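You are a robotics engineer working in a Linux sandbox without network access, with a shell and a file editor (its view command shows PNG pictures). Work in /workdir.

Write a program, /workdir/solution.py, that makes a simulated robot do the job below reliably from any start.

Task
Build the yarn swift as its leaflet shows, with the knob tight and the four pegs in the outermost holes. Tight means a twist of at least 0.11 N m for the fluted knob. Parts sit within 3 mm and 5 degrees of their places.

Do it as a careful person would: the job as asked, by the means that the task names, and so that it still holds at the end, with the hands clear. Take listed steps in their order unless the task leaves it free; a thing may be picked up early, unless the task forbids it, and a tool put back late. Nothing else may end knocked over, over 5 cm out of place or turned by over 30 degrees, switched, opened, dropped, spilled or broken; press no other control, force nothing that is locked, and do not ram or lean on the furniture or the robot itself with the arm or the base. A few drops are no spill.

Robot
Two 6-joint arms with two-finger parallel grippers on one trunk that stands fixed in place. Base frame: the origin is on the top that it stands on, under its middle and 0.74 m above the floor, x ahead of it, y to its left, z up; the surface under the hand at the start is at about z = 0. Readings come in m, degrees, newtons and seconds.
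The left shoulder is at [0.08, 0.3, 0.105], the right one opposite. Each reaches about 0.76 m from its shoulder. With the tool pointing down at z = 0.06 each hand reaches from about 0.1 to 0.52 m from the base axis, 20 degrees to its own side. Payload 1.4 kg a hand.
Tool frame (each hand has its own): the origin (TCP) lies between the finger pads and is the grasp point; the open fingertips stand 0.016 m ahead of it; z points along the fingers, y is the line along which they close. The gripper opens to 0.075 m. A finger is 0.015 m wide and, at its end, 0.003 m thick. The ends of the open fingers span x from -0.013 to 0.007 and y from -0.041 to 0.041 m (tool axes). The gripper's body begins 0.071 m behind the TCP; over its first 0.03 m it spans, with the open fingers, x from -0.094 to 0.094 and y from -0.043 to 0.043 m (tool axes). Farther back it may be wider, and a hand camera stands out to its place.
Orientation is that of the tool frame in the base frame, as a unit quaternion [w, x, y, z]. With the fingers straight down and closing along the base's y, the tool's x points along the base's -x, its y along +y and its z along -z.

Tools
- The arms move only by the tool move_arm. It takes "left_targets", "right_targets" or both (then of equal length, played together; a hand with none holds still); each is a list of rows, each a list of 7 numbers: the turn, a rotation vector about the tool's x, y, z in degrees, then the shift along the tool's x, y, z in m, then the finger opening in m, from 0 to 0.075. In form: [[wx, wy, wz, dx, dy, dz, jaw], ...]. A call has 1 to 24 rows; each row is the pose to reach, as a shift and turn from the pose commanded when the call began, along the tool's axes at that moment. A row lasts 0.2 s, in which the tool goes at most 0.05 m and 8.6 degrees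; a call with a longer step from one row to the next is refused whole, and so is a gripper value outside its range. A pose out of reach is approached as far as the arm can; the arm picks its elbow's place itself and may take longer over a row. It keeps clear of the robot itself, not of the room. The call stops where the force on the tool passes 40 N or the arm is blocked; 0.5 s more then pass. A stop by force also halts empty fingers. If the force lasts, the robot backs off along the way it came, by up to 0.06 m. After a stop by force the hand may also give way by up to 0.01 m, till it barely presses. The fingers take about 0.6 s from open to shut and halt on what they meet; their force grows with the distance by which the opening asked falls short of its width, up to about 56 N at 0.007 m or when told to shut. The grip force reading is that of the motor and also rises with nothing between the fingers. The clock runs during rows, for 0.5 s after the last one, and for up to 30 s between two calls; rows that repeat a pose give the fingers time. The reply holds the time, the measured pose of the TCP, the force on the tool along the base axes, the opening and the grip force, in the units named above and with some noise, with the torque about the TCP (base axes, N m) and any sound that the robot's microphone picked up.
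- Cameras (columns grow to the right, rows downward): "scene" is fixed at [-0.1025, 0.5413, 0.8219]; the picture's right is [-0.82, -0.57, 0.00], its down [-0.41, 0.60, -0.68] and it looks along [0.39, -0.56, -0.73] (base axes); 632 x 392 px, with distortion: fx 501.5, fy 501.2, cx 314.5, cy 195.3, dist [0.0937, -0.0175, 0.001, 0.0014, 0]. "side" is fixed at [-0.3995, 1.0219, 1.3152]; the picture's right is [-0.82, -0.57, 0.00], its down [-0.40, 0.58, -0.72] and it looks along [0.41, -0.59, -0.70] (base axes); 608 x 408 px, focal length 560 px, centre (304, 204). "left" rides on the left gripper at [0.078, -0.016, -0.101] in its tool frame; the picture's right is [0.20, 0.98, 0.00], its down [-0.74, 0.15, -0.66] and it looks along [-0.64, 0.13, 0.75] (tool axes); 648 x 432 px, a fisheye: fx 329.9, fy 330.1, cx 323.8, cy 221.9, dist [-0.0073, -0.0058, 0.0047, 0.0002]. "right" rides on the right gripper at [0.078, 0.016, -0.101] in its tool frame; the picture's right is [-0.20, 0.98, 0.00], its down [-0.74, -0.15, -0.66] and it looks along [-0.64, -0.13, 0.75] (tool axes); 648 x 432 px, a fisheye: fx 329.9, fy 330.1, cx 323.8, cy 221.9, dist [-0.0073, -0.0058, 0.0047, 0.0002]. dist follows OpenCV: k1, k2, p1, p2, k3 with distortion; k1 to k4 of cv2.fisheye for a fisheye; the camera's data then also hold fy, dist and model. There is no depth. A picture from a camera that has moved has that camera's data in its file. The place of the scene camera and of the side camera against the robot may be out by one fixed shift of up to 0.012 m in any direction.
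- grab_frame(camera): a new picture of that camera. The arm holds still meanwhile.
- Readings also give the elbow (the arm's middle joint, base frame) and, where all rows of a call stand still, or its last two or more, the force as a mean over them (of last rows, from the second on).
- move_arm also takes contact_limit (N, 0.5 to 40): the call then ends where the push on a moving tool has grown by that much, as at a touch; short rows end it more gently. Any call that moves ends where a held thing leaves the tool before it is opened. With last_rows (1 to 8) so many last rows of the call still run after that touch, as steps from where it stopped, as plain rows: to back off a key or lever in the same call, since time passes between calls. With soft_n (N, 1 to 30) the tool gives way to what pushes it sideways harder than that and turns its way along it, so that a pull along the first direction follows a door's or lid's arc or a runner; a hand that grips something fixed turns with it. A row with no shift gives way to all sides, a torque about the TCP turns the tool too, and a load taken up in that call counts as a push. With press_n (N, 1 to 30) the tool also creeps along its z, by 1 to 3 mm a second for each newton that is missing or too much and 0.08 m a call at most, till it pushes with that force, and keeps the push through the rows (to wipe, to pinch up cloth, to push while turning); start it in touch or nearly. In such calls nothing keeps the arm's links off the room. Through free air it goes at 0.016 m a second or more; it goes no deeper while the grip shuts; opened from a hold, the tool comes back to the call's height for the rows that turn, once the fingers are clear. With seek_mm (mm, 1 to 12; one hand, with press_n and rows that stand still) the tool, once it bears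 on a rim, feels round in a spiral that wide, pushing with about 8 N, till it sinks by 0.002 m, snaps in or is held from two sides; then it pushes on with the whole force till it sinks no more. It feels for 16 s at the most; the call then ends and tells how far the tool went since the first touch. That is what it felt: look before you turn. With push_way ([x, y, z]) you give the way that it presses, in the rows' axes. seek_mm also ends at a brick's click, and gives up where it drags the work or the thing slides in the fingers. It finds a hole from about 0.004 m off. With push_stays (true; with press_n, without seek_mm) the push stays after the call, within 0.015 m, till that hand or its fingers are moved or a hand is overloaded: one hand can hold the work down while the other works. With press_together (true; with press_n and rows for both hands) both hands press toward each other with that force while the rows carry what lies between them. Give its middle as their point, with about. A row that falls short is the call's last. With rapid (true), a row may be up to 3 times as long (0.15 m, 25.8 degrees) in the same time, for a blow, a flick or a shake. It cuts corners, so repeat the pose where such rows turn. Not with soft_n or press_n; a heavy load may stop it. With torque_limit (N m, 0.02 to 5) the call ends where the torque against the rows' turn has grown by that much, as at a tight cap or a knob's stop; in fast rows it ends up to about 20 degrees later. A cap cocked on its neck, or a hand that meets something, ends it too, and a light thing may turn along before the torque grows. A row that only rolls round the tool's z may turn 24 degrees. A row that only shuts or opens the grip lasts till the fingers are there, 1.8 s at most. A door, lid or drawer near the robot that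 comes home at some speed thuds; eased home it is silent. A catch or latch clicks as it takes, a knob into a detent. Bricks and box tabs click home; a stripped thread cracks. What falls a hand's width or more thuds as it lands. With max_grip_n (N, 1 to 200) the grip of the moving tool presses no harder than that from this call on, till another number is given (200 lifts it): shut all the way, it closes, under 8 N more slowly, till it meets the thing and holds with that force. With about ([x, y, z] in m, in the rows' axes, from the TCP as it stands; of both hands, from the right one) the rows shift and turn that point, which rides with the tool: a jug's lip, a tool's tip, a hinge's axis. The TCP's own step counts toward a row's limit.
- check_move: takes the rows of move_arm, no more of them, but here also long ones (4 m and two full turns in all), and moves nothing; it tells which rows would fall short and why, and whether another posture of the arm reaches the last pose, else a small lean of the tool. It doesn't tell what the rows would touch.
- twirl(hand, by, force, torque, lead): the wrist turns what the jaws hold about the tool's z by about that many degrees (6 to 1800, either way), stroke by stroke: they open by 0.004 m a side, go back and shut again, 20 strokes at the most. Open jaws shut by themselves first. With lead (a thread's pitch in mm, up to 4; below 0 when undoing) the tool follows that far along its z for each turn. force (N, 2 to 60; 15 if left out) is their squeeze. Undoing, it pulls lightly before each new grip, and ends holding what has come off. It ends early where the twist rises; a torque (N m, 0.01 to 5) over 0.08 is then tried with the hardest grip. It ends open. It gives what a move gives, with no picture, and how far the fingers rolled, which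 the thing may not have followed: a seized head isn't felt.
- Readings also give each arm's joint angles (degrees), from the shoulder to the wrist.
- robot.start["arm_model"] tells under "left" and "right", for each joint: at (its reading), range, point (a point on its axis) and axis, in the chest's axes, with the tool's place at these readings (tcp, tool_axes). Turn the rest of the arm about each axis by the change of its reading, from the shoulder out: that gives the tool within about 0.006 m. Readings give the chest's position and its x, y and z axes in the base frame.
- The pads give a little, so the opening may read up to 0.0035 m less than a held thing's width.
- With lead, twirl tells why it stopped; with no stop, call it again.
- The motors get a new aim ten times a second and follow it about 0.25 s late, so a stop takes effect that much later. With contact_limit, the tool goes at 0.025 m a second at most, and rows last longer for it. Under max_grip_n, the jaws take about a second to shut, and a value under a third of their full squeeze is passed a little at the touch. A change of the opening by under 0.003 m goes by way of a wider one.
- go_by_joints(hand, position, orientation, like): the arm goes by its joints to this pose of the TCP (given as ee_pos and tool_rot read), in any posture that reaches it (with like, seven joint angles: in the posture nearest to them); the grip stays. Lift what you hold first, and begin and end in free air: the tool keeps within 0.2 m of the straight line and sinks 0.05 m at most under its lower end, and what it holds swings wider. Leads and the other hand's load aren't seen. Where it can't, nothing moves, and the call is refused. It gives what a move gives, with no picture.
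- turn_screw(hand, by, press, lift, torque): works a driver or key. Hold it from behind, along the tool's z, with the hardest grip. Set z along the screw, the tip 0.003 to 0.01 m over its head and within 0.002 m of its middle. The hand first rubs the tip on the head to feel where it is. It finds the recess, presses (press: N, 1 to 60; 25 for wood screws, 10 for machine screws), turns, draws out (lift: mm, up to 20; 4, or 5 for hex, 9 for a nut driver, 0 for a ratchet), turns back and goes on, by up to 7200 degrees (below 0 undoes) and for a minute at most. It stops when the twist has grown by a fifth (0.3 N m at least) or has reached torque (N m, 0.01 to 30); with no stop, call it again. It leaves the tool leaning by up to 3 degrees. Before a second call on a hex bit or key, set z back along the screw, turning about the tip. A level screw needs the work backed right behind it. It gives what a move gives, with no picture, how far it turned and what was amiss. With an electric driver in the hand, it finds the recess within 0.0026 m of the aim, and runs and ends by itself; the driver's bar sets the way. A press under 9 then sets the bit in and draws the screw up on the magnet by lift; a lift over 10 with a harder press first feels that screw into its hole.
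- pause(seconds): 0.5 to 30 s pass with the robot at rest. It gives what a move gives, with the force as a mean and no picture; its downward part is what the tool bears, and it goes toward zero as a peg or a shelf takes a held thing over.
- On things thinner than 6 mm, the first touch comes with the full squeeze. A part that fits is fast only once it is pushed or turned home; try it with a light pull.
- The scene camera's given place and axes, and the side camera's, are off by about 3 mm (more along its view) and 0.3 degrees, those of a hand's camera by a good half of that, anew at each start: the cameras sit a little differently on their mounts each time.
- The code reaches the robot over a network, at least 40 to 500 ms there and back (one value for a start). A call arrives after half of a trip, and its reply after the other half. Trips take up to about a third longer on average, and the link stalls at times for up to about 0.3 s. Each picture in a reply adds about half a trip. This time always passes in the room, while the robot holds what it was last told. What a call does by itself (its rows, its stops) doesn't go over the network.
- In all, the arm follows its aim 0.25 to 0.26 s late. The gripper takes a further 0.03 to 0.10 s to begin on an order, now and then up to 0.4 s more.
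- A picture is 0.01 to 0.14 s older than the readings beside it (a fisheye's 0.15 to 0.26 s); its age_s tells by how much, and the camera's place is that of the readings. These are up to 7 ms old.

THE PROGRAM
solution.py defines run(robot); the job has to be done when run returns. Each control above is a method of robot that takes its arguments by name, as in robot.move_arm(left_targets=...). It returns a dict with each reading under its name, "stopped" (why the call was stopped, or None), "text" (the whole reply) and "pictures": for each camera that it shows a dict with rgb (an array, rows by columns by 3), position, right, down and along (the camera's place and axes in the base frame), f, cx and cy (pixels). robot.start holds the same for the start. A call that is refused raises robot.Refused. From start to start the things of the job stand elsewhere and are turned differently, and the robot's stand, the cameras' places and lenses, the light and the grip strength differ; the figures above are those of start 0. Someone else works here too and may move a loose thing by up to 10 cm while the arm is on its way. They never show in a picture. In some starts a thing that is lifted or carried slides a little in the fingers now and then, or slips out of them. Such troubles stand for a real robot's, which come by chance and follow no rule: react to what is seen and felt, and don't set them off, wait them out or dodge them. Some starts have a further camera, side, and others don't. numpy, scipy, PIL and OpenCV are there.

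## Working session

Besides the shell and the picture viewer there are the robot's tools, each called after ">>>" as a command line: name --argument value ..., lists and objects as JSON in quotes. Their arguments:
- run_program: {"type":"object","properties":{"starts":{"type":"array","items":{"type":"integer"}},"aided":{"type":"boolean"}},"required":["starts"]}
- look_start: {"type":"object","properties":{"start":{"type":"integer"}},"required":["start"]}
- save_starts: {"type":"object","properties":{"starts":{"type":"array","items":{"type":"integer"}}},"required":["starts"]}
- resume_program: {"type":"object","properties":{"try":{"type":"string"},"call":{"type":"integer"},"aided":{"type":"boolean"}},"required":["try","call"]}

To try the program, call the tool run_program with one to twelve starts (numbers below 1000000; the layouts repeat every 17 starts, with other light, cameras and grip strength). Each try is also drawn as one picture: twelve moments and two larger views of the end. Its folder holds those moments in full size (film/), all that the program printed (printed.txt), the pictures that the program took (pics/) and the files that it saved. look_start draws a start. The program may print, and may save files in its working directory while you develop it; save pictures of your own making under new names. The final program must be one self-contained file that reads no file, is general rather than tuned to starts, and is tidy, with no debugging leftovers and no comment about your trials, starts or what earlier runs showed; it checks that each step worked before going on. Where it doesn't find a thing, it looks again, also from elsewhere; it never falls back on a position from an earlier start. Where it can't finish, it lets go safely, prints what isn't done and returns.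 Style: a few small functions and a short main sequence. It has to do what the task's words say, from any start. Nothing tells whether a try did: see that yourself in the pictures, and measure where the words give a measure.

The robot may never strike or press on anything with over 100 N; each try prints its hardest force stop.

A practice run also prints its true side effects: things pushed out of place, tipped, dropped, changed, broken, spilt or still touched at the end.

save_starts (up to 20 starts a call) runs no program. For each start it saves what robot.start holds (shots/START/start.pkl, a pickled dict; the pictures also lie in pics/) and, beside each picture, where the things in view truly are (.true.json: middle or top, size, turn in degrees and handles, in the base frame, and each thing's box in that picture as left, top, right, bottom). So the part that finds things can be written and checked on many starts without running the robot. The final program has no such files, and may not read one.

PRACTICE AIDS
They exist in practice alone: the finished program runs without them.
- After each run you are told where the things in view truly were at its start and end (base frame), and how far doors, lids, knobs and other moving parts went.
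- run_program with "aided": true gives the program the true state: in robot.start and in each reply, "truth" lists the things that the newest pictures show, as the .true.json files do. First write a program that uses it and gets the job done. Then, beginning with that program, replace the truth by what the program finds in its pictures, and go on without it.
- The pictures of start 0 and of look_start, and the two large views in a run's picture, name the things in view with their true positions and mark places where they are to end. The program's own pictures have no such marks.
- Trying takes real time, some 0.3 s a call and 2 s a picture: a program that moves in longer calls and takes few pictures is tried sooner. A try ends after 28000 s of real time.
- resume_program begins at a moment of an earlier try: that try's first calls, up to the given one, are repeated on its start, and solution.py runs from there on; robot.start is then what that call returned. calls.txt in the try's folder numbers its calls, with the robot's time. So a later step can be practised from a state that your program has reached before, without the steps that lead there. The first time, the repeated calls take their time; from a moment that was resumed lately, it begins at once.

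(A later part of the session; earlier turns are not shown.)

View /tmp/s.png

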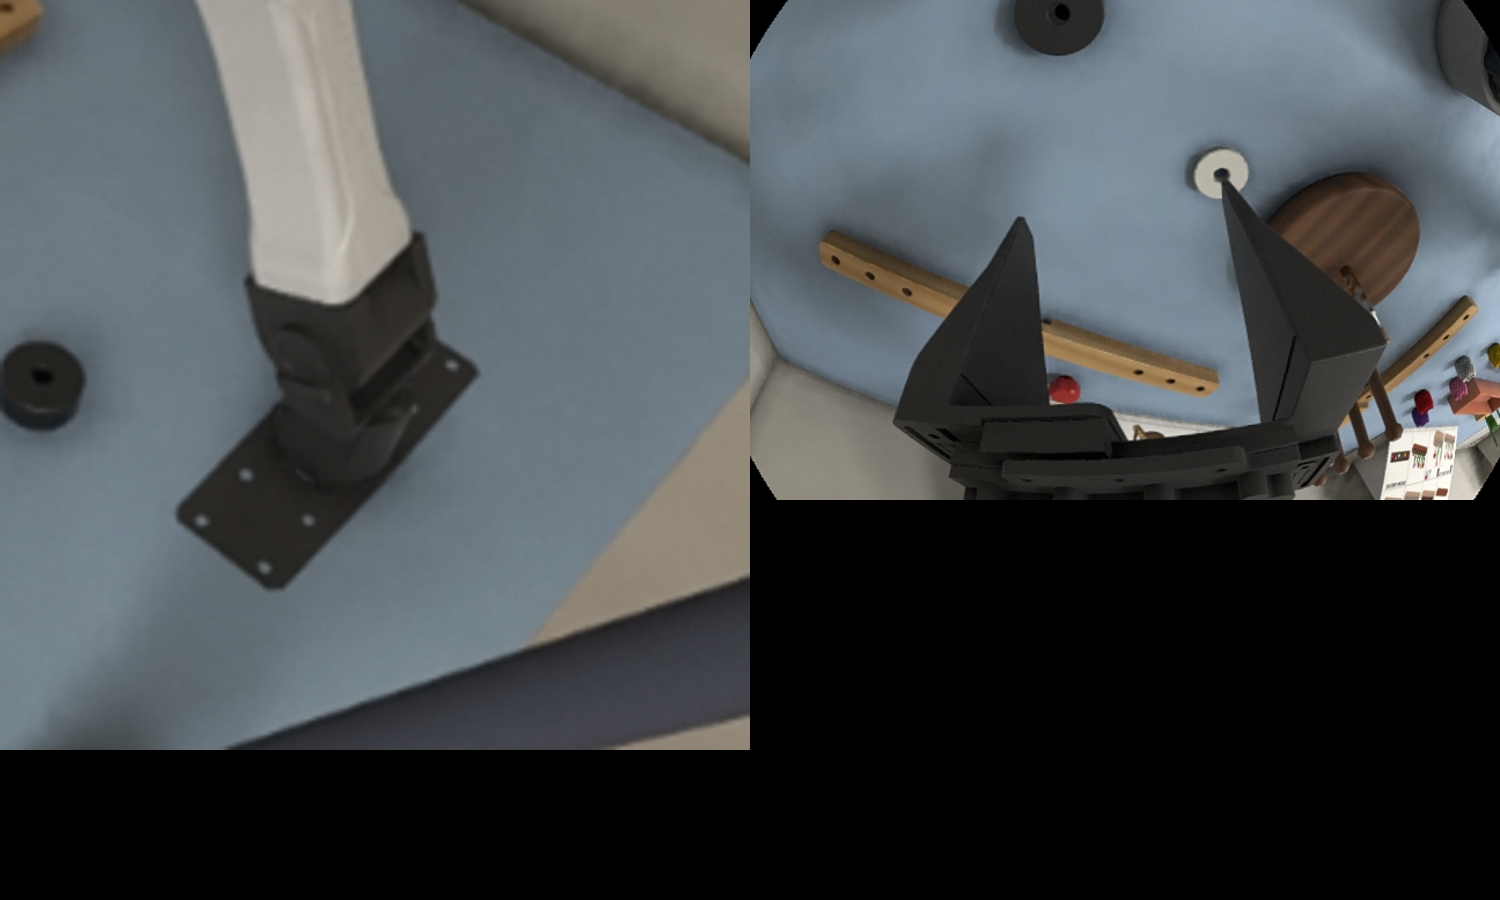

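```bash
cd /workdir/dev; ls; ls versions; wc -l src/*; cat src/50_plan.py
```

```text
ba0.py
ba7.pkl
base.py
build.py
cal7.txt
col.py
ed.py
em0.py
exp.py
exp_base.py
exp_body.py
exp_catch.py
exp_step.py
fing.py
fit0.py
geo.py
hook.py
kin0.py
lay.py
lint.py
mask_left.npy
mask_right.npy
mkstate.py
mont.py
off.py
poses7.pkl
replay.py
resume.py
sol.py
src
t1.py
t2.py
t_al.py
t_base.py
t_base2.py
t_det.py
t_dry.py
t_ev.py
t_fr.py
t_fr2.py
t_gap.py
t_gl.py
t_hook.py
t_ins.py
t_l5.py
t_l5b.py
t_lf.py
t_miss.py
t_mv.py
t_osc.py
t_osc2.py
t_peg.py
t_peg2.py
t_peg3.py
t_pl.py
t_px.py
t_red.py
t_rm.py
t_room.py
t_rooms.py
t_sag.py
t_seq.py
t_show.py
t_sl.py
t_x.py
t_y.py
t_z.py
tr.sh
versions
vis.py
v01.py
v02.py
v02b.py
v03.py
v04.py
v05.py
v06.py
  234 src/10_geometry.py
  149 src/20_filter.py
  228 src/30_vision.py
  231 src/40_search.py
  539 src/50_plan.py
  235 src/60_motion.py
  349 src/70_job.py
 1965 total


# ---------------------------------------------------------------- free space and paths

FINGER_BALLS = np.array([[0, 1, 9, 6], [-3, 3, -2, 9], [-8, 6, -17, 13], [-8, 10, -38, 16],
                         [-30, 10, -36, 16], [-10, 12, -60, 18], [-42, 12, -58, 18]]) / 1000
HAND_BALLS = np.array([[x, y, -74, 24] for x in (-10, -44, -74) for y in (-22, 22)]
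                      + [[-44, 0, -112, 40], [-44, 0, -160, 45], [35, 0, -112, 22]]) / 1000
LINK_BALLS = {1: np.array([[0, 0, z, 42] for z in (80, 140, 200, 264)]) / 1000,
              2: np.array([[x, 0, 60, 45] for x in (60, 120, 180, 245)]) / 1000,
              3: np.array([[40, 0, -20, 45], [66, 0, -74, 45]]) / 1000}
TRUNK = [drum(None, 0.06, 0, 0.045), drum(None, 0.03, 0, 1)]
ARM_BASE = [Solid(None, 0.075, 0.22, 0.034, 0.06, 0.005), drum(None, 0.07, 0, 0.1), drum(None, 0.055, 0, 0.15)]
FEASIBLE, SNUG, ROOMY, AMPLE = 0.003, 0.006, 0.02, 0.025
METRES_PER_DEGREE = 0.002


def balls_of(part):
    """Balls that fill a part, as rows of centre and radius."""
    if part.kind == "peg":
        return np.array([[0, 0, z, 0.008] for z in np.linspace(0.008, 0.115, 7)])
    _, width, height = part.solids[0].half
    if part.is_long:
        return np.array([[x, y, height, height] for x in np.linspace(-0.21, 0.21, 22) for y in (-0.007, 0.007)])
    return np.array([[x, y, 0.01, 0.01] for radius in np.arange(width - 0.01, 0, -0.03)
                     for x, y, _ in ring(radius, 4 + int(radius / 0.004))])


def moved(poses, balls):
    centres = apply(poses, balls[:, :3])
    return np.concatenate([centres, np.broadcast_to(balls[:, 3:], centres.shape[:-1] + (1,))], -1)


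def robot_balls(arm, tools, jaw):
    """The balls of the hand and those of the other links, for these poses of the tool."""
    fingers = FINGER_BALLS + [0, jaw / 2, 0, 0]
    hand = np.vstack([fingers, fingers * [1, -1, 1, 1], HAND_BALLS, [*origin(arm.mount), 0.028]])
    links = link_poses(arm.readings_at(tools) + arm.errors())
    return moved(tools, hand), np.concatenate([moved(arm.base.pose @ links[k], balls)
                                               for k, balls in LINK_BALLS.items()], -2)


def gaps(these, those):
    """The least distance between two sets of balls."""
    squares = ((these[..., :, None, :3] - those[..., None, :, :3]) ** 2).sum(-1)
    return (np.sqrt(squares) - these[..., :, None, 3] - those[..., None, :, 3]).min((-1, -2))


class Space:
    """What one arm has to keep clear of: all that rises above the floor, but for the skipped parts."""

    def __init__(self, world, arm, skip=(), floor=-1.0):
        self.arm, self.room, self.floor = arm, world.room, floor
        solids = [(shift(), solid) for solid in TRUNK]
        solids += [(laid_flat(each.base.pose), solid) for each in world.arms for solid in ARM_BASE]
        solids += [(part.pose, solid) for part in world.known() for solid in part.solids
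                   if not any(part.rides_on(other) for other in skip)]
        self.solids = []
        for pose, solid in solids:
            middle, half = apply(pose, [solid.middle])[0], abs(pose[:3, :3]) @ solid.half
            if middle[Z] + half[Z] > floor:
                self.solids.append((inv(pose), solid, middle - half, middle + half))
        other = next(other for other in world.arms if other is not arm)
        self.other = np.vstack(robot_balls(other, tool_at(other, other.park), 0.06))

    def clearance(self, balls):
        """The least distance of each set of balls from all obstacles, up to what is ample."""
        flat = balls.reshape(-1, 4)
        centres, radii = flat[:, :3], flat[:, 3]
        nearest = self.room.distance(centres) if self.room else np.ones(len(flat))
        if self.floor < 0:
            nearest = np.minimum(nearest, centres[:, Z])
        reach, height = radii + AMPLE, centres[:, Z] - radii - AMPLE
        for seen, solid, low, high in self.solids:
            near = np.flatnonzero(height < high[Z])
            outside = np.maximum(low[:2] - centres[near, :2], centres[near, :2] - high[:2]).max(1)
            near = near[outside < reach[near]]
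            nearest[near] = np.minimum(nearest[near], solid.distance(apply(seen, centres[near])))
        low, high = self.other[:, :3].min(0) - 0.045, self.other[:, :3].max(0) + 0.045
        near = np.flatnonzero(((centres > low - reach[:, None]) & (centres < high + reach[:, None])).all(1))
        nearest[near] = np.minimum(nearest[near], gaps(flat[near, None] * [1, 1, 1, 0], self.other))
        return np.minimum((nearest - radii).reshape(balls.shape[:-1]).min(-1), AMPLE)

    def margin(self, tools, jaw, load=None):
        """How far these tool poses are from a joint's limit or from touching something.
        The load is given as balls."""
        joints = self.arm.readings_at(tools)
        spare = np.nan_to_num(np.minimum(joints - JOINT_LOW, JOINT_HIGH - joints).min(-1), nan=-60)
        margin = (spare - 1) * METRES_PER_DEGREE
        reached = spare > -5
        hand, links = robot_balls(self.arm, tools[reached], jaw)
        own = gaps(hand[:, -1:], links[:, :3])
        if load is not None:
            load = np.broadcast_to(load, tools.shape[:-2] + load.shape[-2:])[reached]
            hand, own = np.concatenate([hand, load], 1), np.minimum(own, gaps(load, links[:, :4]))
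        free = np.minimum(self.clearance(np.concatenate([hand, links[:, 2:]], 1)), own)
        margin[reached] = np.minimum(margin[reached], free)
        return margin


def posture_of(arm, tool):
    """Bearing, distance and height of the tool from the shoulder, and its heading, tilt and lean."""
    x, y, _ = origin(tool) - origin(arm.stand)
    heading, pitch, lean = Rotation.from_matrix((tool @ DOWN)[:3, :3]).as_euler("ZYX", degrees=True)
    bearing = angle_of(y, x)
    return np.array([bearing, np.hypot(x, y), origin(tool)[Z], wrap(heading - bearing), -pitch, lean])


def tool_at(arm, postures):
    bearing, distance, height, heading, tilt, lean = np.moveaxis(np.asarray(postures, float), -1, 0)
    return (shift(*origin(arm.stand)[:2]) @ turn(Z, bearing) @ shift(distance, 0, height)
            @ turn(Z, heading) @ turn(Y, -tilt) @ turn(X, lean) @ DOWN)


POSTURE_METRES = np.array([0.006, 1, 1, 0.003, 0.003, 0.003])


def between(corners, count):
    """Postures along the straight pieces from corner to corner."""
    share = np.arange(1, count + 1)[:, None] / count
    pieces = corners[..., :-1, None, :] * (1 - share) + corners[..., 1:, None, :] * share
    return pieces.reshape(corners.shape[:-2] + (-1, 6))


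def distances(these, those):
    return cdist(these * POSTURE_METRES, those * POSTURE_METRES)


def tips_of(paths):
    return np.array([path[-1] for path in paths])


def length_of(corners):
    return norm(np.diff(corners, axis=0) * POSTURE_METRES, axis=1).sum()


class Passage:
    """The search for a free path between two poses: a tree grows from each end till the two meet."""

    def __init__(self, space, start, goal, jaw, load):
        self.space, self.jaw, self.load = space, jaw, load
        self.ends = np.array([posture_of(space.arm, start), posture_of(space.arm, goal)])
        self.at_ends, self.random = self.margin(self.ends), np.random.default_rng(0)

    def margin(self, postures):
        tools = tool_at(self.space.arm, postures)
        return self.space.margin(tools, self.jaw, None if self.load is None else moved(tools, self.load))

    def advance(self, starts, goals, wanted, longest=9.0):
        """How far each straight piece keeps the wanted margin, as a share. Near a cramped end less is wanted."""
        lengths = norm((goals - starts) * POSTURE_METRES, axis=1)
        counts = np.int32(lengths / 0.012) + 1
        piece, step = np.nonzero(np.arange(counts.max()) < np.minimum(counts, longest / 0.012)[:, None])
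        shares = (step + 1) / counts[piece]
        postures = starts[piece] + shares[:, None] * (goals - starts)[piece]
        allowed = (self.at_ends - 0.002 + 0.1 * distances(postures, self.ends)).min(1)
        blocked = self.margin(postures) < np.minimum(allowed, wanted)
        reached = np.minimum(longest / 0.012 // 1 / counts, 1)
        np.minimum.at(reached, piece[blocked], (step / counts[piece])[blocked])
        return reached

    def grow(self, tree, aims, wanted, longest):
        """Extends a tree, a list of paths from its end, toward the aims. Gives the new paths."""
        tips = tips_of(tree)
        nearest = distances(aims, tips).argmin(1)
        shares = self.advance(tips[nearest], aims, wanted, longest)
        paths = [tree[k] + [aim + (1 - share) * (tips[k] - aim)] for k, aim, share in zip(nearest, aims, shares)]
        tree += [path for path, share in zip(paths, shares) if share > 0]
        return paths, shares

    def frontier(self, tree, other, wanted):
        """Aims around a tree that are free, lie on new ground and lead toward the other tree."""
        low = [self.ends[:, 0].min() - 40, 0.1, 0.05, -120, -10, -20]
        high = [self.ends[:, 0].max() + 40, 0.55, 0.34, 120, 45, 20]
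        aims = self.random.normal(self.random.choice(tips_of(tree), 300), 0.05 / POSTURE_METRES).clip(low, high)
        promise = distances(aims, tips_of(tree)).min(1) - 0.3 * distances(aims, tips_of(other)).min(1)
        return aims[np.argsort(10 * np.maximum(wanted - self.margin(aims), 0) - promise)[:30]]

    def search(self, wanted, rounds):
        trees = [[[end]] for end in self.ends]
        for k in range(rounds):
            tree, other = trees[k % 2], trees[1 - k % 2]
            paths, _ = self.grow(tree, self.frontier(tree, other, wanted), wanted, 0.15)
            links, shares = self.grow(other, tips_of(paths), wanted, 0.6)
            found = [np.array(path + link[-2::-1]) for path, link, share in zip(paths, links, shares) if share == 1]
            if found:
                return min(found, key=length_of)[::1 - 2 * (k % 2)]

    def shorten(self, corners, wanted):
        for _ in range(5):
            path = np.vstack([corners[:1], between(corners, 4)])
            first, last = np.sort(self.random.integers(len(path), size=(2, 30)), 0)
            free = self.advance(path[first], path[last], wanted) == 1
            kept = np.arange(len(path)) % 4 == 0
            cuts = [np.vstack([path[:i][kept[:i]], path[[i, j]], path[j + 1:][kept[j + 1:]]])
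                    for i, j in zip(first[free], last[free])]
            corners = min([corners] + cuts, key=lambda cut: length_of(cut) + 0.01 * len(cut))
        return corners


def plan_path(space, start, goal, jaw, load=None):
    """The corners of a free path and its margin, as roomy as one is found; None if there is none."""
    passage = Passage(space, start, goal, jaw, load)
    if passage.advance(passage.ends[:1], passage.ends[1:], ROOMY) == 1:
        return passage.ends[1:], ROOMY
    for wanted, rounds in ((ROOMY, 16), (0.013, 40), (0.007, 120)):
        corners = passage.search(wanted, rounds)
        if corners is not None:
            return passage.shorten(corners, wanted)[1:], wanted
    return None


# ---------------------------------------------------------------- grips and routes

class Handling:
    """How a kind of part is held: the grips on it, best first, and the turns that leave it the same."""

    def __init__(self, width, height, opening, lift, offsets=(0.0,), tilts=(10, 20, 0, 30, -10, -20), step=15):
        self.width, self.opening, self.lift = width, opening, lift
        self.grips = np.array([shift(x, 0, height) @ turn(Y, -tilt) @ DOWN for x in offsets for tilt in tilts])
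        self.dislike = 0.001 * np.add.outer(2 * np.arange(len(offsets)), np.arange(len(tilts))).ravel()
        self.turns = turn(Z, np.arange(0, 360, step))

    def fits(self, width):
        return -0.005 < width - self.width < 0.0025


BAR = Handling(BAR_WIDTH, 0.018, 0.06, 0.05, (0.032, -0.034, -0.048), (10, 0, 20, -10, 30, -20), 180)
HANDLING = {"lower arm": BAR, "upper arm": BAR,
            "foot": Handling(0.01, 0.074, 0.04, 0.04, tilts=(10, 20, 0, 30)),
            "spacer": Handling(0.0476, 0.018, 0.074, 0.05),
            "washer": Handling(0.0372, 0.0175, 0.064, 0.05),
            "knob": Handling(0.036, 0.02, 0.062, 0.05),
            "peg": Handling(0.0208, 0.115, 0.042, 0.035, tilts=(20, 15, 25, 10, 30))}
BAR_ANYWHERE = Handling(BAR_WIDTH, 0.018, 0.06, 0.05, (0.06, -0.06, 0.1, -0.1, 0.15, -0.15), step=180)
BOLT_END = Handling(0.008, 0.095, 0.04, 0.03, tilts=(10, 0, 20))
TIGHT_KNOB = Handling(0.036, 0.0975, 0.062, 0.04, tilts=(10, 0, 20))
STACK = {"spacer": 0.026, "lower arm": 0.048, "upper arm": 0.048, "washer": 0.068, "knob": 0.085}


class Seat:
    """A place for a part: its pose in a parent, and how high above it the part begins to slide in."""

    def __init__(self, parent, offset, entry):
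        self.parent, self.offset, self.entry = parent, offset, entry
        self.hover = max(entry + 0.016, 0.032)

    @property
    def pose(self):
        return self.parent.pose @ self.offset

    def moved(self, step):
        return Seat(self.parent, self.offset @ step, self.entry)


def seat_of(part):
    return Seat(part.parent, part.offset, HANDLING[part.kind].lift - 0.016)


def table_seat(world, pose):
    return Seat(world.table, pose, 0.024)


def bolt_seat(world, part, heading=0.0):
    """The place of a part on the bolt. The upper arm lies across the lower one."""
    height = STACK[part.kind]
    if part is world.upper:
        return Seat(world.lower, turn(Z, 90), BOLT_TOP - height)
    return Seat(world.foot, shift(z=height) @ turn(Z, heading - heading_of(world.foot.pose)), BOLT_TOP - height)


def hole_seats(world, places):
    return [Seat(bar, shift(x, 0, 0.005), 0.015) for bar in (world.lower, world.upper) for x in places]


def pegs_to_do(world):
    """The pegs that are not yet in an outermost hole, and the holes that are left."""
    holes = hole_seats(world, BAR_HOLES[:2])
    inside = np.array([[norm(origin(peg.pose - hole.pose)) < 0.005 for hole in holes] for peg in world.pegs])
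    return list(compress(world.pegs, ~inside.any(1))), list(compress(holes, ~inside.any(0)))


def sight_line(eyes, targets):
    """Points on the way from the camera to a small part, as balls."""
    shares = np.linspace(0.1, 0.9, 9)[:, None]
    points = shares * eyes[..., None, :] + (1 - shares) * targets[..., None, :]
    return np.concatenate([points, np.zeros(points.shape[:-1] + (1,))], -1)


def rate(world, arm, part, seats, loaded, grips):
    """Margins for taking a part from seats or, if loaded, for putting it there; by seat, grip and turn."""
    handling, bulky = HANDLING[part.kind], part.kind != "peg"
    poses = np.array([seat.pose for seat in seats])[:, None, None] @ handling.turns
    skip = [part, world.foot] if bulky and seats[0].parent.rides_on(world.foot) else [part]
    space, margin = Space(world, arm, skip, floor=origin(poses)[..., Z].min() + 0.003), ROOMY
    for rise in (seats[0].hover, 0):
        tools = shift(z=rise) @ poses @ grips[:, None]
        load = moved(shift(z=rise) @ poses, balls_of(part)) if bulky and (loaded or rise) else None
        margin = np.minimum(margin, space.margin(tools, handling.opening, load))
        if rise and bulky and not (loaded or part.is_long):
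            margin = np.minimum(margin, space.clearance(sight_line(origin(tools @ arm.mount), origin(poses))))
    return margin - 0.001 * (np.nan_to_num(arm.readings_at(tools)[..., 5]) / 90) ** 2


def rate_both(world, part, seats, loaded):
    """The margins with the best turn, by arm, seat and grip."""
    grips = HANDLING[part.kind].grips
    return np.array([rate(world, arm, part, seats, loaded, grips).max(2) for arm in world.arms])


def swing_of(arm, tools):
    """The heading of the tool, counted on as the arm has to turn it."""
    x, y, _ = np.moveaxis(origin(tools) - origin(arm.stand), -1, 0)
    return angle_of(y, x) + wrap(angle_of(-tools[..., X, Y], tools[..., Y, Y]) - angle_of(y, x))


class Moves:
    """All ways to take a part to some seats, laid out by arm, seat, grip, turn in taking and turn in putting."""

    def __init__(self, world, part, seats):
        self.world, self.part, self.seats, self.handling = world, part, seats, HANDLING[part.kind]
        self.arms = [arm for arm in world.arms if part.parent is arm.tool]
        if self.arms:
            self.grips, self.turns, self.least = inv(part.offset)[None], np.eye(4)[None], 0
            self.taking = np.full((1, 1, 1, 1, 1), ROOMY)
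        else:
            self.arms, self.least = world.arms, FEASIBLE
            self.grips, self.turns = self.handling.grips, self.handling.turns
            self.taking = self.rate([seat_of(part)], False)[..., None]
        self.putting = self.rate(seats, True)[:, :, :, None]
        starts = part.pose @ self.turns @ self.grips[:, None]
        self.ends = np.array([seat.pose for seat in seats])[:, None, None] @ self.handling.turns @ self.grips[:, None]
        self.swing = np.array([swing_of(arm, self.ends)[:, :, None] - swing_of(arm, starts)[..., None]
                               for arm in self.arms])
        self.margin = np.minimum(self.taking, self.putting)
        if self.handling is BAR:
            self.margin = np.minimum(self.margin, ROOMY * ramp(abs(self.swing), 220, 100))

    def rate(self, seats, loaded):
        return np.array([rate(self.world, arm, self.part, seats, loaded, self.grips) for arm in self.arms])

    def roominess(self, taken_early=-1.0):
        """The best margin. A way with a stop in between is never roomy, least of all for a long part."""
        taking = max(self.taking.max(), taken_early)
        return max(self.margin.max(), min(taking, self.putting.max(), FEASIBLE if self.handling is BAR else SNUG))

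    def best(self, onward, failures):
        """The roomiest move that has a free path, as arm, grip, seat and turn there. After a failure
        some chance makes for another choice."""
        margin = np.minimum(self.margin, np.reshape(onward, (-1, 1, 1, 1)))
        score = margin + 0.1 * (self.taking + self.putting) - 5e-6 * abs(self.swing)
        score -= self.handling.dislike[:len(self.grips), None, None]
        chances = map(np.random.default_rng(failures).random, score.shape)
        score += 0.001 * min(failures, 3) * sum(np.meshgrid(*chances, indexing="ij", sparse=True))
        score[margin < self.least] = -1
        for _ in range(4):
            a, s, g, t, u = best = np.unravel_index(np.argmax(score), score.shape)
            grip, seat = self.turns[t] @ self.grips[g], self.seats[s]
            if score[best] > -1 and self.has_path(self.arms[a], grip, shift(z=seat.hover) @ self.ends[s, g, u]):
                return self.arms[a], grip, seat, self.handling.turns[u] @ inv(self.turns[t])
            score[a][abs(self.swing[a] - self.swing[best]) < 45] = -1

    def has_path(self, arm, grip, goal):
        start = shift(z=self.handling.lift * (self.part.parent is not arm.tool)) @ self.part.pose @ grip
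        load = moved(inv(grip), balls_of(self.part))
        return plan_path(Space(self.world, arm, [self.part]), start, goal, self.handling.width, load) is not None


def stopovers(world, part):
    """Free places where a part can be put down on the way, to be taken anew or by the other hand."""
    if part.kind == "peg":
        seats = hole_seats(world, BAR_HOLES[2:])
        seats += [Seat(world.block, shift(x, 0, 0.009), 0.015) for x in BLOCK_HOLES]
        return [seat for seat in seats
                if all(norm(origin(seat.pose) - origin(peg.pose)) > 0.02 for peg in world.pegs if peg is not part)]
    yaws = np.arange(0, 180, 15) if HANDLING[part.kind] is BAR else [0]
    poses = (shift(*np.mgrid[0.2:0.45:0.04, -0.4:0.41:0.04])[:, :, None] @ turn(Z, yaws)).reshape(-1, 4, 4)
    clear = room_for(world, part, poses)
    poses = np.random.default_rng(0).permutation(poses[clear >= min(ROOMY, clear.max())])[:80]
    return [table_seat(world, pose) for pose in poses]


def onward_margins(world, part, stops, goals):
    """The margin for taking a part from each stop straight to one of the goals."""
    putting = rate_both(world, part, goals, True).max(1, keepdims=True)
    return np.minimum(rate_both(world, part, stops, False), putting).max((0, 2))


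def plan_move(world, part, goals, failures):
    """The next move of a part: to a goal, or else to a stopover."""
    move = goals and Moves(world, part, goals).best(ROOMY, failures)
    if not move and (stops := stopovers(world, part)):
        move = Moves(world, part, stops).best(onward_margins(world, part, stops, goals) if goals else ROOMY, failures)
    if not move:
        raise Trouble(f"no hand can bring the {part.kind} to its place")
    return move


def slides(start, ends):
    """Poses along the straight ways on the table from one pose to others, by share of the way and by end."""
    shares = np.linspace(0, 1, 9)[:, None]
    steps = shift(*np.moveaxis(shares[..., None] * origin(ends - start), -1, 0))
    return steps @ start @ turn(Z, shares * wrap(heading_of(ends) - heading_of(start)))


def room_for(world, part, poses):
    """The clearance that a thing, with all that is on it, has in these poses."""
    balls = np.vstack([moved(inv(part.pose) @ rider.pose, balls_of(rider)) for rider in world.riders(part)])
    return Space(world, world.arms[0], [part], floor=0.003).clearance(moved(poses, balls))


def plan_drag(world, part, end):
    """The margin, arm, handling and grip for sliding a part, or the foot with the arms on it, to a pose."""
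    handling = BAR_ANYWHERE if part.is_long else HANDLING[part.kind]
    if part is world.foot:
        handling = TIGHT_KNOB if world.knob.rides_on(part) else BOLT_END
    way = slides(part.pose, end[None])
    tools = np.vstack([shift(z=handling.lift) @ way[[0, -1]], way])[:, None] @ handling.turns[:, None] @ handling.grips
    margins = np.array([Space(world, arm, [part], floor=0.003).margin(tools, handling.opening).min(0)
                        for arm in world.arms])
    a, t, g = best = np.unravel_index(np.argmax(np.minimum(margins, ROOMY) - handling.dislike), margins.shape)
    margin = min(margins[best], room_for(world, part, way[2:]).min())
    return margin, world.arms[a], handling, handling.turns[t] @ handling.grips[g]


def ease_of_lifting(world, part, poses):
    return rate_both(world, part, [table_seat(world, pose) for pose in poses], False).max((0, 2))


def choose_pull(world, part):
    """A pose nearby to which a part can be slid, and from which it is easy to lift; None if there is none."""
    x, y, yaw = np.random.default_rng(0).normal(size=(3, 1000))
    ends = part.pose @ shift(0.05 * x, 0.04 * y) @ turn(Z, 10 * yaw * part.is_long)
    cost = 0.001 * norm([x, y, yaw], axis=0)
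    room = np.minimum(room_for(world, part, slides(part.pose, ends)[2::2]).min(0) + SNUG,
                      room_for(world, part, shift(z=0.035) @ ends))
    tried = np.argsort(cost - np.minimum(room, ROOMY))[:40]
    sliding = np.array([plan_drag(world, part, end)[0] for end in ends[tried]])
    margins = np.where(sliding < 0, -1, np.minimum(sliding + SNUG, ease_of_lifting(world, part, ends[tried])))
    return ends[tried[np.argmax(margins - cost[tried])]] if margins.max() > SNUG else None


def unease(margins):
    return (1 - np.minimum(margins, ROOMY) / ROOMY) ** 3


def stands_at(world, site):
    """Whether the foot need not be moved for this site. Its heading counts once the lower arm is on it."""
    step = to_twist(inv(world.foot.pose) @ site)
    return norm(step[:2]) < 0.01 and (abs(step[5]) < 2 or not world.lower.rides_on(world.foot))


def pretend_stacked(world, part, site):
    if not part.rides_on(world.foot):
        seat = bolt_seat(world, part, heading_of(site))
        part.parent, part.offset = seat.parent, seat.offset


def site_unease(world, site):
    """How cramped the steps that are left will be, if the foot has this pose and the lower arm is laid along it."""
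    saved, foot, margins = world.belief.save(), world.foot, []
    if not stands_at(world, site):
        margins.append(plan_drag(world, foot, site)[0] if world.lower.rides_on(foot)
                       else Moves(world, foot, [table_seat(world, site)]).roominess())
        if margins[0] < FEASIBLE:
            return np.inf
    loose = [part for part in (world.lower, world.upper, world.washer, world.knob) if not part.rides_on(foot)]
    early = [-1 if part.is_long else ease_of_lifting(world, part, part.pose[None])[0] for part in loose]
    foot.offset = site
    for part, margin in zip(loose, early):
        margins.append(Moves(world, part, [bolt_seat(world, part, heading_of(site))]).roominess(margin))
        pretend_stacked(world, part, site)
    direct, putting = rate_pegs(world, *pegs_to_do(world))
    margins = np.r_[margins, np.maximum(np.sort(direct, axis=0)[-2:][0], np.minimum(putting, SNUG))]
    world.belief.restore(saved)
    return unease(margins).sum() + 2 * (margins < FEASIBLE).sum()


def better_places(world, part, site):
    """Places to which a small part should go before the cross shuts it in; none if it may stay."""
    saved, goals = world.belief.save(), [bolt_seat(world, part)]
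    world.foot.offset = site
    for bar in (world.lower, world.upper):
        pretend_stacked(world, bar, site)
    shut_in = ease_of_lifting(world, part, part.pose[None])[0] < SNUG
    stops = stopovers(world, part) if shut_in else []
    margins = onward_margins(world, part, stops, goals) if stops else np.zeros(1)
    world.belief.restore(saved)
    return list(compress(stops, margins > margins.max() - 0.005))


def rate_pegs(world, pegs, holes):
    """The margins for taking each peg straight to each hole, and those for each hole as such."""
    taking = np.hstack([rate_both(world, peg, [seat_of(peg)], False) for peg in pegs])
    putting = rate_both(world, pegs[0], holes, True)
    return np.minimum(taking[:, :, None], putting[:, None]).max((0, 3)), putting.max((0, 2))


def guess_unease(world, sites):
    """A quick measure of how cramped the cross is on these sites, and how far from the shoulders."""
    spin = heading_of(world.lower.offset) * world.lower.rides_on(world.foot)
    sites = sites @ turn(Z, spin)
    cross = np.vstack(moved(shift(z=0.048) @ turn(Z, [0, 90]), balls_of(world.lower)))[::3]
    balls = moved(sites, np.vstack([cross, balls_of(world.foot)[:21]]))
    room = Space(world, world.arms[0], [world.foot], floor=0.003).clearance(balls)
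    for part in (world.washer, world.knob):
        if not part.rides_on(world.foot):
            room = np.minimum(room, norm(balls[..., :2] - origin(part.pose)[:2], axis=-1).min(-1) - 0.025)
    points = apply(sites, [[0, 0, 0], [0.2, 0, 0], [-0.2, 0, 0], [0, 0.2, 0], [0, -0.2, 0]])
    reach = np.min([norm(points[..., :2] - origin(arm.stand)[:2], axis=-1) for arm in world.arms], 0)
    return unease(room) + unease([0.45, 0.505, 0.505, 0.505, 0.505] - reach).sum(-1)


def choose_site(world):
    """The pose of the foot in which the cross fits in and all can be reached. The foot stays where it is
    if that leaves enough room. Held by the knob, it is only turned clockwise."""
    steps, turns = np.mgrid[-10:11, -10:11].reshape(2, -1).T * 0.015, np.arange(-90, 90, 5)
    sites = shift(*steps.T)[:, None] @ laid_flat(world.foot.pose) @ turn(Z, turns)
    way = norm(steps, axis=1)[:, None]
    cost = np.tile(0.15 * (way > 0) + 2 * way + 0.1 * (way > 0.046), len(turns))
    if world.lower.rides_on(world.foot):
        cost = 0.6 * (way + abs(turns) > 0) + 2 * way + 0.002 * abs(turns)
        cost[:, turns > 0] += 100 * world.knob.rides_on(world.foot)
    guess, best = np.tile(guess_unease(world, sites[:, :18]), 2) + cost, (np.inf, world.foot.pose)
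    for _ in range(60):
        k, h = np.unravel_index(np.argmin(guess), guess.shape)
        if best[0] < guess[k, h] + 0.05:
            break
        best = min(best, (site_unease(world, sites[k, h]) + cost[k, h], sites[k, h]), key=itemgetter(0))
        guess[np.ix_(norm(steps - steps[k], axis=1) < 0.025, abs(wrap(2 * (turns - turns[h]))) < 15)] += 0.05
        guess[k, h] = np.inf
    return best[1]


def choose_park(world, arm):
    """A posture out of the way, as far to the arm's own side as there is room."""
    postures = np.array([[arm.side * bearing, 0.17, 0.2, 0, 30, 0] for bearing in range(-30, 61, 5)])
    margins = Space(world, arm).margin(tool_at(arm, postures), 0.06)
    return postures[np.argmax(np.minimum(margins, ROOMY) + 1e-5 * np.arange(len(margins)))]
```

```bash
cd /workdir/dev; cat src/70_job.py
```

```text
# ---------------------------------------------------------------- taking and putting

def grasp(hand, part, grip, handling):
    hand.travel(shift(z=handling.lift) @ part.pose @ grip, handling.opening)
    for height, tolerance in ((0.025, 0.003), (0, 0.001)):
        watch(hand, part)
        hand.settle(shift(z=height) @ part.pose @ grip, tolerance)
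    hand.set_jaw(0.0)
    if not handling.fits(hand.width):
        raise Trouble(f"the grip on the {part.kind} is {1000 * hand.width:.0f} mm wide")


def release(hand, opening, rise):
    """Takes the strain off the arm, opens the fingers and goes up."""
    hand.glide(hand.pose)
    hand.bias = np.zeros(6)
    hand.set_jaw(opening)
    hand.rise(rise)


def pick(hand, part, grip):
    world, handling, tool = hand.world, HANDLING[part.kind], hand.arm.tool
    grasp(hand, part, grip, handling)
    raised = shift(z=handling.lift) @ part.pose @ grip
    part.attach(tool)
    part.jostle(spread(0.7, 2, 0.5, 1, 1, 2))
    part.loosen(spread(rz=15 * (part is world.knob)))
    world.belief.observe(tool, part, grip, spread(0, 0.3, 0, 0.5 * (part.kind != "peg"), 0, 0.5 * (handling is BAR)))
    hand.settle(raised, 0.004)
    hand.look()
    check_hold(hand)


def tool_above(part, seat, height):
    """The pose of the tool that holds a part this high above a seat."""
    return shift(z=height) @ seat.pose @ inv(part.offset)


def offset_from(seat, part):
    return origin(inv(seat.pose) @ part.pose)


def align(hand, part, seat, tolerance):
    """Looks and corrects, till the part is just above the entry of its seat."""
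    for k in range(5):
        watch(hand, seat.parent)
        miss = norm(offset_from(seat, part)[:2])
        above = 0.006 if miss < 0.01 else 0.012
        hand.settle(tool_above(part, seat, seat.entry + above), tolerance, origin(part.offset))
        if k and miss < 0.001 + 2 * tolerance:
            return
    raise Trouble(f"the {part.kind} does not come in line with its place")


def lower_to(hand, goal, seat, tilt=0.1):
    """Lowers the part in the hand, and sees how high above its seat it has stayed."""
    hand.glide(goal, 0.25)
    expect_play(hand.world, hand.world.base_of(seat.parent), tilt)
    hand.look()
    check_hold(hand)
    return offset_from(seat, hand.load)[Z]


def wiggle(seed):
    """Small shifts and rocking turns about a point in a part, which swell and fade."""
    time = np.linspace(0, 2 * np.pi, 25)
    phases = np.random.default_rng(seed).uniform(0, 2 * np.pi, (5, 1))
    x, y, yaw, roll, pitch = np.sin(np.outer([2.3, 1.7, 2.5, 1, 1.3], time) + phases) * np.sin(time / 2) ** 0.4
    rocking = turn(Z, 3 * yaw) @ turn(X, 3 * roll) @ turn(Y, 3 * pitch)
    return shift(0.006 * x, 0.006 * y, 0.015) @ rocking @ shift(z=-0.015)


def slide_down(hand, part, seat):
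    """Lowers a part stroke by stroke. Where it catches, the hand wiggles it. A ring slides the last bit by itself."""
    height, catches = offset_from(seat, part)[Z], 0
    low_enough = 0.007 if part.kind in ("spacer", "washer") else 0.0035
    while catches < 9:
        before, aim = height, height - 0.014 if height > 0.017 else -0.003
        height = lower_to(hand, tool_above(part, seat, aim), seat)
        if aim < 0 and height < low_enough:
            return
        if height > before - 0.004:
            hand.follow(tool_above(part, seat.moved(wiggle(catches)), max(height - 0.008, -0.003)), 0.3)
            height, catches = offset_from(seat, part)[Z], catches + 1
    raise Trouble(f"the {part.kind} does not go down")


def plug_in(hand, peg, seat):
    """Sets a peg in its hole. If it stands on the rim instead, the touch shows how far off the aim was."""
    aim = seat
    for _ in range(3):
        align(hand, peg, aim, 0.0005)
        if (lower_to(hand, tool_above(peg, aim, 0.006), seat, tilt=2) < 0.011
                and lower_to(hand, shift(z=-0.008) @ hand.pose, seat, tilt=2) < 0.0055):
            return
        hand.world.belief.observe(peg, seat.parent, seat.offset @ shift(z=seat.entry), spread(z=0.5))
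        aim = aim.moved(shift(*np.clip(-0.6 * offset_from(seat, peg)[:2], -0.002, 0.002)))
        hand.rise(0.025)
    raise Trouble("the peg does not find its hole")


def put(hand, part, seat):
    hand.travel(tool_above(part, seat, seat.hover))
    if seat.parent is hand.world.table:
        hand.glide(tool_above(part, seat, -0.003), 0.2)
    elif part.kind == "peg":
        plug_in(hand, part, seat)
    else:
        align(hand, part, seat, 0.001)
        slide_down(hand, part, seat)
    release(hand, HANDLING[part.kind].opening, seat.hover)
    check_seat(hand, part, seat)


def check_seat(hand, part, seat):
    """Sees that a part which was let go sits in its place."""
    world, on_table = hand.world, seat.parent is hand.world.table
    part.reset(seat.parent, seat.offset, world.LYING if on_table else spread(0.5, 0.5, 3, 1.5, 1.5, 3))
    expect_play(world, world.base_of(part))
    hand.look()
    miss = to_twist(inv(seat.offset) @ part.offset)
    if not hand.saw(part, 0.3) or miss[Z] > 0.003 or norm(miss[3:5]) > 6:
        raise Trouble(f"the {part.kind} does not sit in its place")
    if not on_table:
        world.belief.observe(part, seat.parent, seat.offset, spread(0.3, 0.3, 0.3, 1, 1))


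def recover(hand, part, top):
    """After a failed step the hand rises to this height; if it has lost the part, it looks for it."""
    handling = HANDLING[part.kind]
    held = hand.load is part and handling.fits(hand.width)
    lost = not held and (hand.load is part or hand.jaw == 0 and hand.width < 0.002 and part.kind != "peg")
    if lost:
        part.reset(None, part.pose, spread())
    if not held:
        hand.set_jaw(handling.opening)
    if top > origin(hand.pose)[Z]:
        hand.rise(top - origin(hand.pose)[Z])
    expect_play(hand.world, hand.world.foot)
    if lost:
        search(hand, part, [], origin(part.pose))


def bring(world, hands, part, goals):
    """Takes a part to one of these seats, by way of a stopover if need be; with no seats, puts it down."""
    failures = in_this_grip = 0
    for _ in range(20):
        arm, grip, seat, spin = plan_move(world, part, goals if in_this_grip < 3 else [], failures)
        hand, taking = hands[arm], part.parent is not arm.tool
        start = seat_of(part) if taking else seat.moved(spin)
        top = origin(start.pose @ grip)[Z] + start.hover + 0.01
        try:
            if taking:
                pick(hand, part, grip)
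            else:
                put(hand, part, start)
                if seat in goals or not goals:
                    return
        except Trouble as trouble:
            print(f"Trying again, because {trouble}.")
            failures, in_this_grip = failures + 1, in_this_grip + 1
            recover(hand, part, top)
        in_this_grip *= hand.load is part
        if failures > 8:
            break
    raise Trouble(f"the {part.kind} could not be put in its place")


def drag(world, hands, part, end):
    """Slides a thing along the table to a pose. The hand bears most of the weight of the heavy foot."""
    margin, arm, handling, grip = plan_drag(world, part, end)
    if margin < 0:
        raise Trouble(f"there is no room to slide the {part.kind}")
    hand, relief = hands[arm], 0.018 if part is world.foot else 0.004
    try:
        grasp(hand, part, grip, handling)
        hand.follow(shift(z=relief) @ slides(part.pose, end[None])[:, 0] @ grip, 0.2)
        part.reset(world.table, laid_flat(hand.pose @ inv(grip)), world.LYING)
    finally:
        release(hand, handling.opening, handling.lift)
    watch(hand, part)


# ---------------------------------------------------------------- the steps of the leaflet

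def pull_out(world, hands):
    """Slides the parts that are hard to lift where they lie to where there is room."""
    for part in (world.spacer, world.lower, world.upper, world.washer, world.knob):
        if part.parent is world.table and ease_of_lifting(world, part, part.pose[None]) < SNUG:
            if (end := choose_pull(world, part)) is not None:
                drag(world, hands, part, end)


def make_room(world, hands):
    """Moves the foot and the small parts, if the steps to come would be cramped. Gives the foot's site."""
    site = choose_site(world)
    for part in (world.washer, world.knob):
        if not world.upper.rides_on(world.foot) and (places := better_places(world, part, site)):
            bring(world, hands, part, places)
    if not stands_at(world, site):
        if world.lower.rides_on(world.foot):
            drag(world, hands, world.foot, site)
        else:
            bring(world, hands, world.foot, [table_seat(world, site)])
    return site


def stack(world, hands, part):
    pull_out(world, hands)
    site = world.foot.pose if part is world.spacer else make_room(world, hands)
    bring(world, hands, part, [bolt_seat(world, part, heading_of(site))])


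PITCH, KNOB_SEATED, KNOB_OPENING = 0.00125, 0.0775, 0.058
WRIST_GIVE, FIRM_TWIST = 5.7, 0.4  # degrees for each N m, and N m


def plan_stroke(world):
    """The arm, the grip and the headings of the longest roomy stroke that turns the knob clockwise."""
    headings, best = np.arange(360, -360, -5), (0,)
    for arm in world.arms:
        space = Space(world, arm, [world.foot], floor=0.07)
        for tilt in (5, 10, 0, 15, 20, 25):
            grip = shift(z=0.1) @ turn(Y, -tilt) @ DOWN
            tools = shift(*origin(world.foot.pose)) @ turn(Z, headings) @ grip
            margins = np.minimum(space.margin(tools, 0.06), space.margin(shift(z=0.03) @ tools, 0.06))
            for degrees in (180, 120, 60):
                windows = np.lib.stride_tricks.sliding_window_view(margins, degrees // 5 + 1).min(1)
                score = min(windows.max(), 0.012) * (1 + degrees / 180)
                if score > best[0]:
                    best = score, arm, grip, headings[np.argmax(windows):][:degrees // 5 + 1]
    if best[0] < FEASIBLE:
        raise Trouble("no hand can turn the knob")
    return best[1:]


def turn_knob(hand, grip, headings):
    """One stroke and back. Gives the twist at its end, as told by the lag of the soft wrist."""
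    knob = hand.world.knob

    def tools(headings):
        return shift(*origin(knob.pose)[:2]) @ turn(Z, headings) @ grip

    def heading():
        return headings[0] + 20 - (headings[0] + 20 - heading_of(hand.pose @ inv(grip))) % 360

    watch(hand, knob)
    hand.settle(tools(headings[0]), 0.0015)
    hand.set_jaw(0.0)
    if not HANDLING["knob"].fits(hand.width):
        raise Trouble("the knob is not in the hand")
    begin = heading()
    if hand.follow(tools(headings), 0.8, torque_limit=0.2):
        hand.follow(tools([heading() - 5]), 0.3)
    twist, turned = (hand.command - hand.bias - hand.arm.joints)[5] / WRIST_GIVE, heading() - begin
    knob.offset = knob.offset @ turn(Z, turned) @ shift(z=PITCH * turned / 360)
    knob.loosen(spread(0.1, 0.1, 0.5, 0, 0, 10))
    hand.set_jaw(KNOB_OPENING)
    if twist < FIRM_TWIST:
        hand.follow(tools(np.r_[heading(), headings[headings > heading()][::-1]]))
    return twist


def tighten_knob(world, hands):
    """Turns the knob down stroke by stroke, till it sits on the washer and takes a firm twist."""
    for _ in range(4):
        if not world.knob.rides_on(world.foot):
            stack(world, hands, world.knob)
        arm, grip, headings = plan_stroke(world)
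        hand = hands[arm]
        try:
            hand.travel(shift(*origin(world.knob.pose)[:2], 0.03) @ turn(Z, headings[0]) @ grip, KNOB_OPENING)
            for _ in range(3000 // (headings[0] - headings[-1])):
                if turn_knob(hand, grip, headings) >= FIRM_TWIST:
                    hand.rise(0.03)
                    watch(hand, world.knob)
                    if origin(world.knob.offset)[Z] > KNOB_SEATED + 0.003:
                        raise Trouble("the knob sticks before it is down")
                    return
        except Trouble as trouble:
            print(f"Trying again, because {trouble}.")
            recover(hand, world.knob, 0.13)
    raise Trouble("the knob does not get tight")


def set_pegs(world, hands):
    """Fills the outermost holes, sharing out the pegs so that the moves are roomy."""
    for _ in pegs_to_do(world)[0]:
        make_room(world, hands)
        pegs, holes = pegs_to_do(world)
        direct, _ = rate_pegs(world, pegs, holes)
        rows, columns = linear_sum_assignment(unease(np.maximum(direct, 0)))
        k = np.argmax(direct[rows, columns])
        bring(world, hands, pegs[rows[k]], [holes[columns[k]]])
    if pegs_to_do(world)[0]:
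        raise Trouble("a peg is not in its hole")


def put_down(world, hands):
    for hand in hands.values():
        if hand.load:
            bring(world, hands, hand.load, [])


def attempt(world, hands, step):
    """Does a step. If it fails and no part is lost, it is begun anew with empty hands."""
    for tries_left in (2, 1, 0):
        try:
            return step(world, hands)
        except Trouble as trouble:
            if not tries_left or len(world.known()) < len(world.parts):
                raise
            print(f"Beginning the step anew, because {trouble}.")
            put_down(world, hands)


def let_go(world, hands):
    """Puts down what a hand still holds and takes both hands away."""
    for action in [lambda: put_down(world, hands)] + [hand.park for hand in hands.values()]:
        try:
            action()
        except Exception as trouble:
            print(f"The hands are not clear, because {trouble}.")


STEPS = {"finding the parts": survey,
         "the spacer": lambda world, hands: stack(world, hands, world.spacer),
         "the lower arm": lambda world, hands: stack(world, hands, world.lower),
         "the upper arm": lambda world, hands: stack(world, hands, world.upper),
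         "the washer": lambda world, hands: stack(world, hands, world.washer),
         "the knob": tighten_knob,
         "the pegs": set_pegs}


def run(robot):
    world, left_to_do = World(robot.start), list(STEPS)
    hands = {arm: Hand(robot, world, arm) for arm in world.arms}
    left, right = hands.values()
    left.partner, right.partner = right, left
    try:
        while left_to_do:
            attempt(world, hands, STEPS[left_to_do[0]])
            del left_to_do[0]
        print("The yarn swift is built.")
    except Exception as trouble:  # whatever the cause, the hands still have to let go
        print(f"Stopped, because {trouble}. Not done: {', '.join(left_to_do)}.")
    let_go(world, hands)
```

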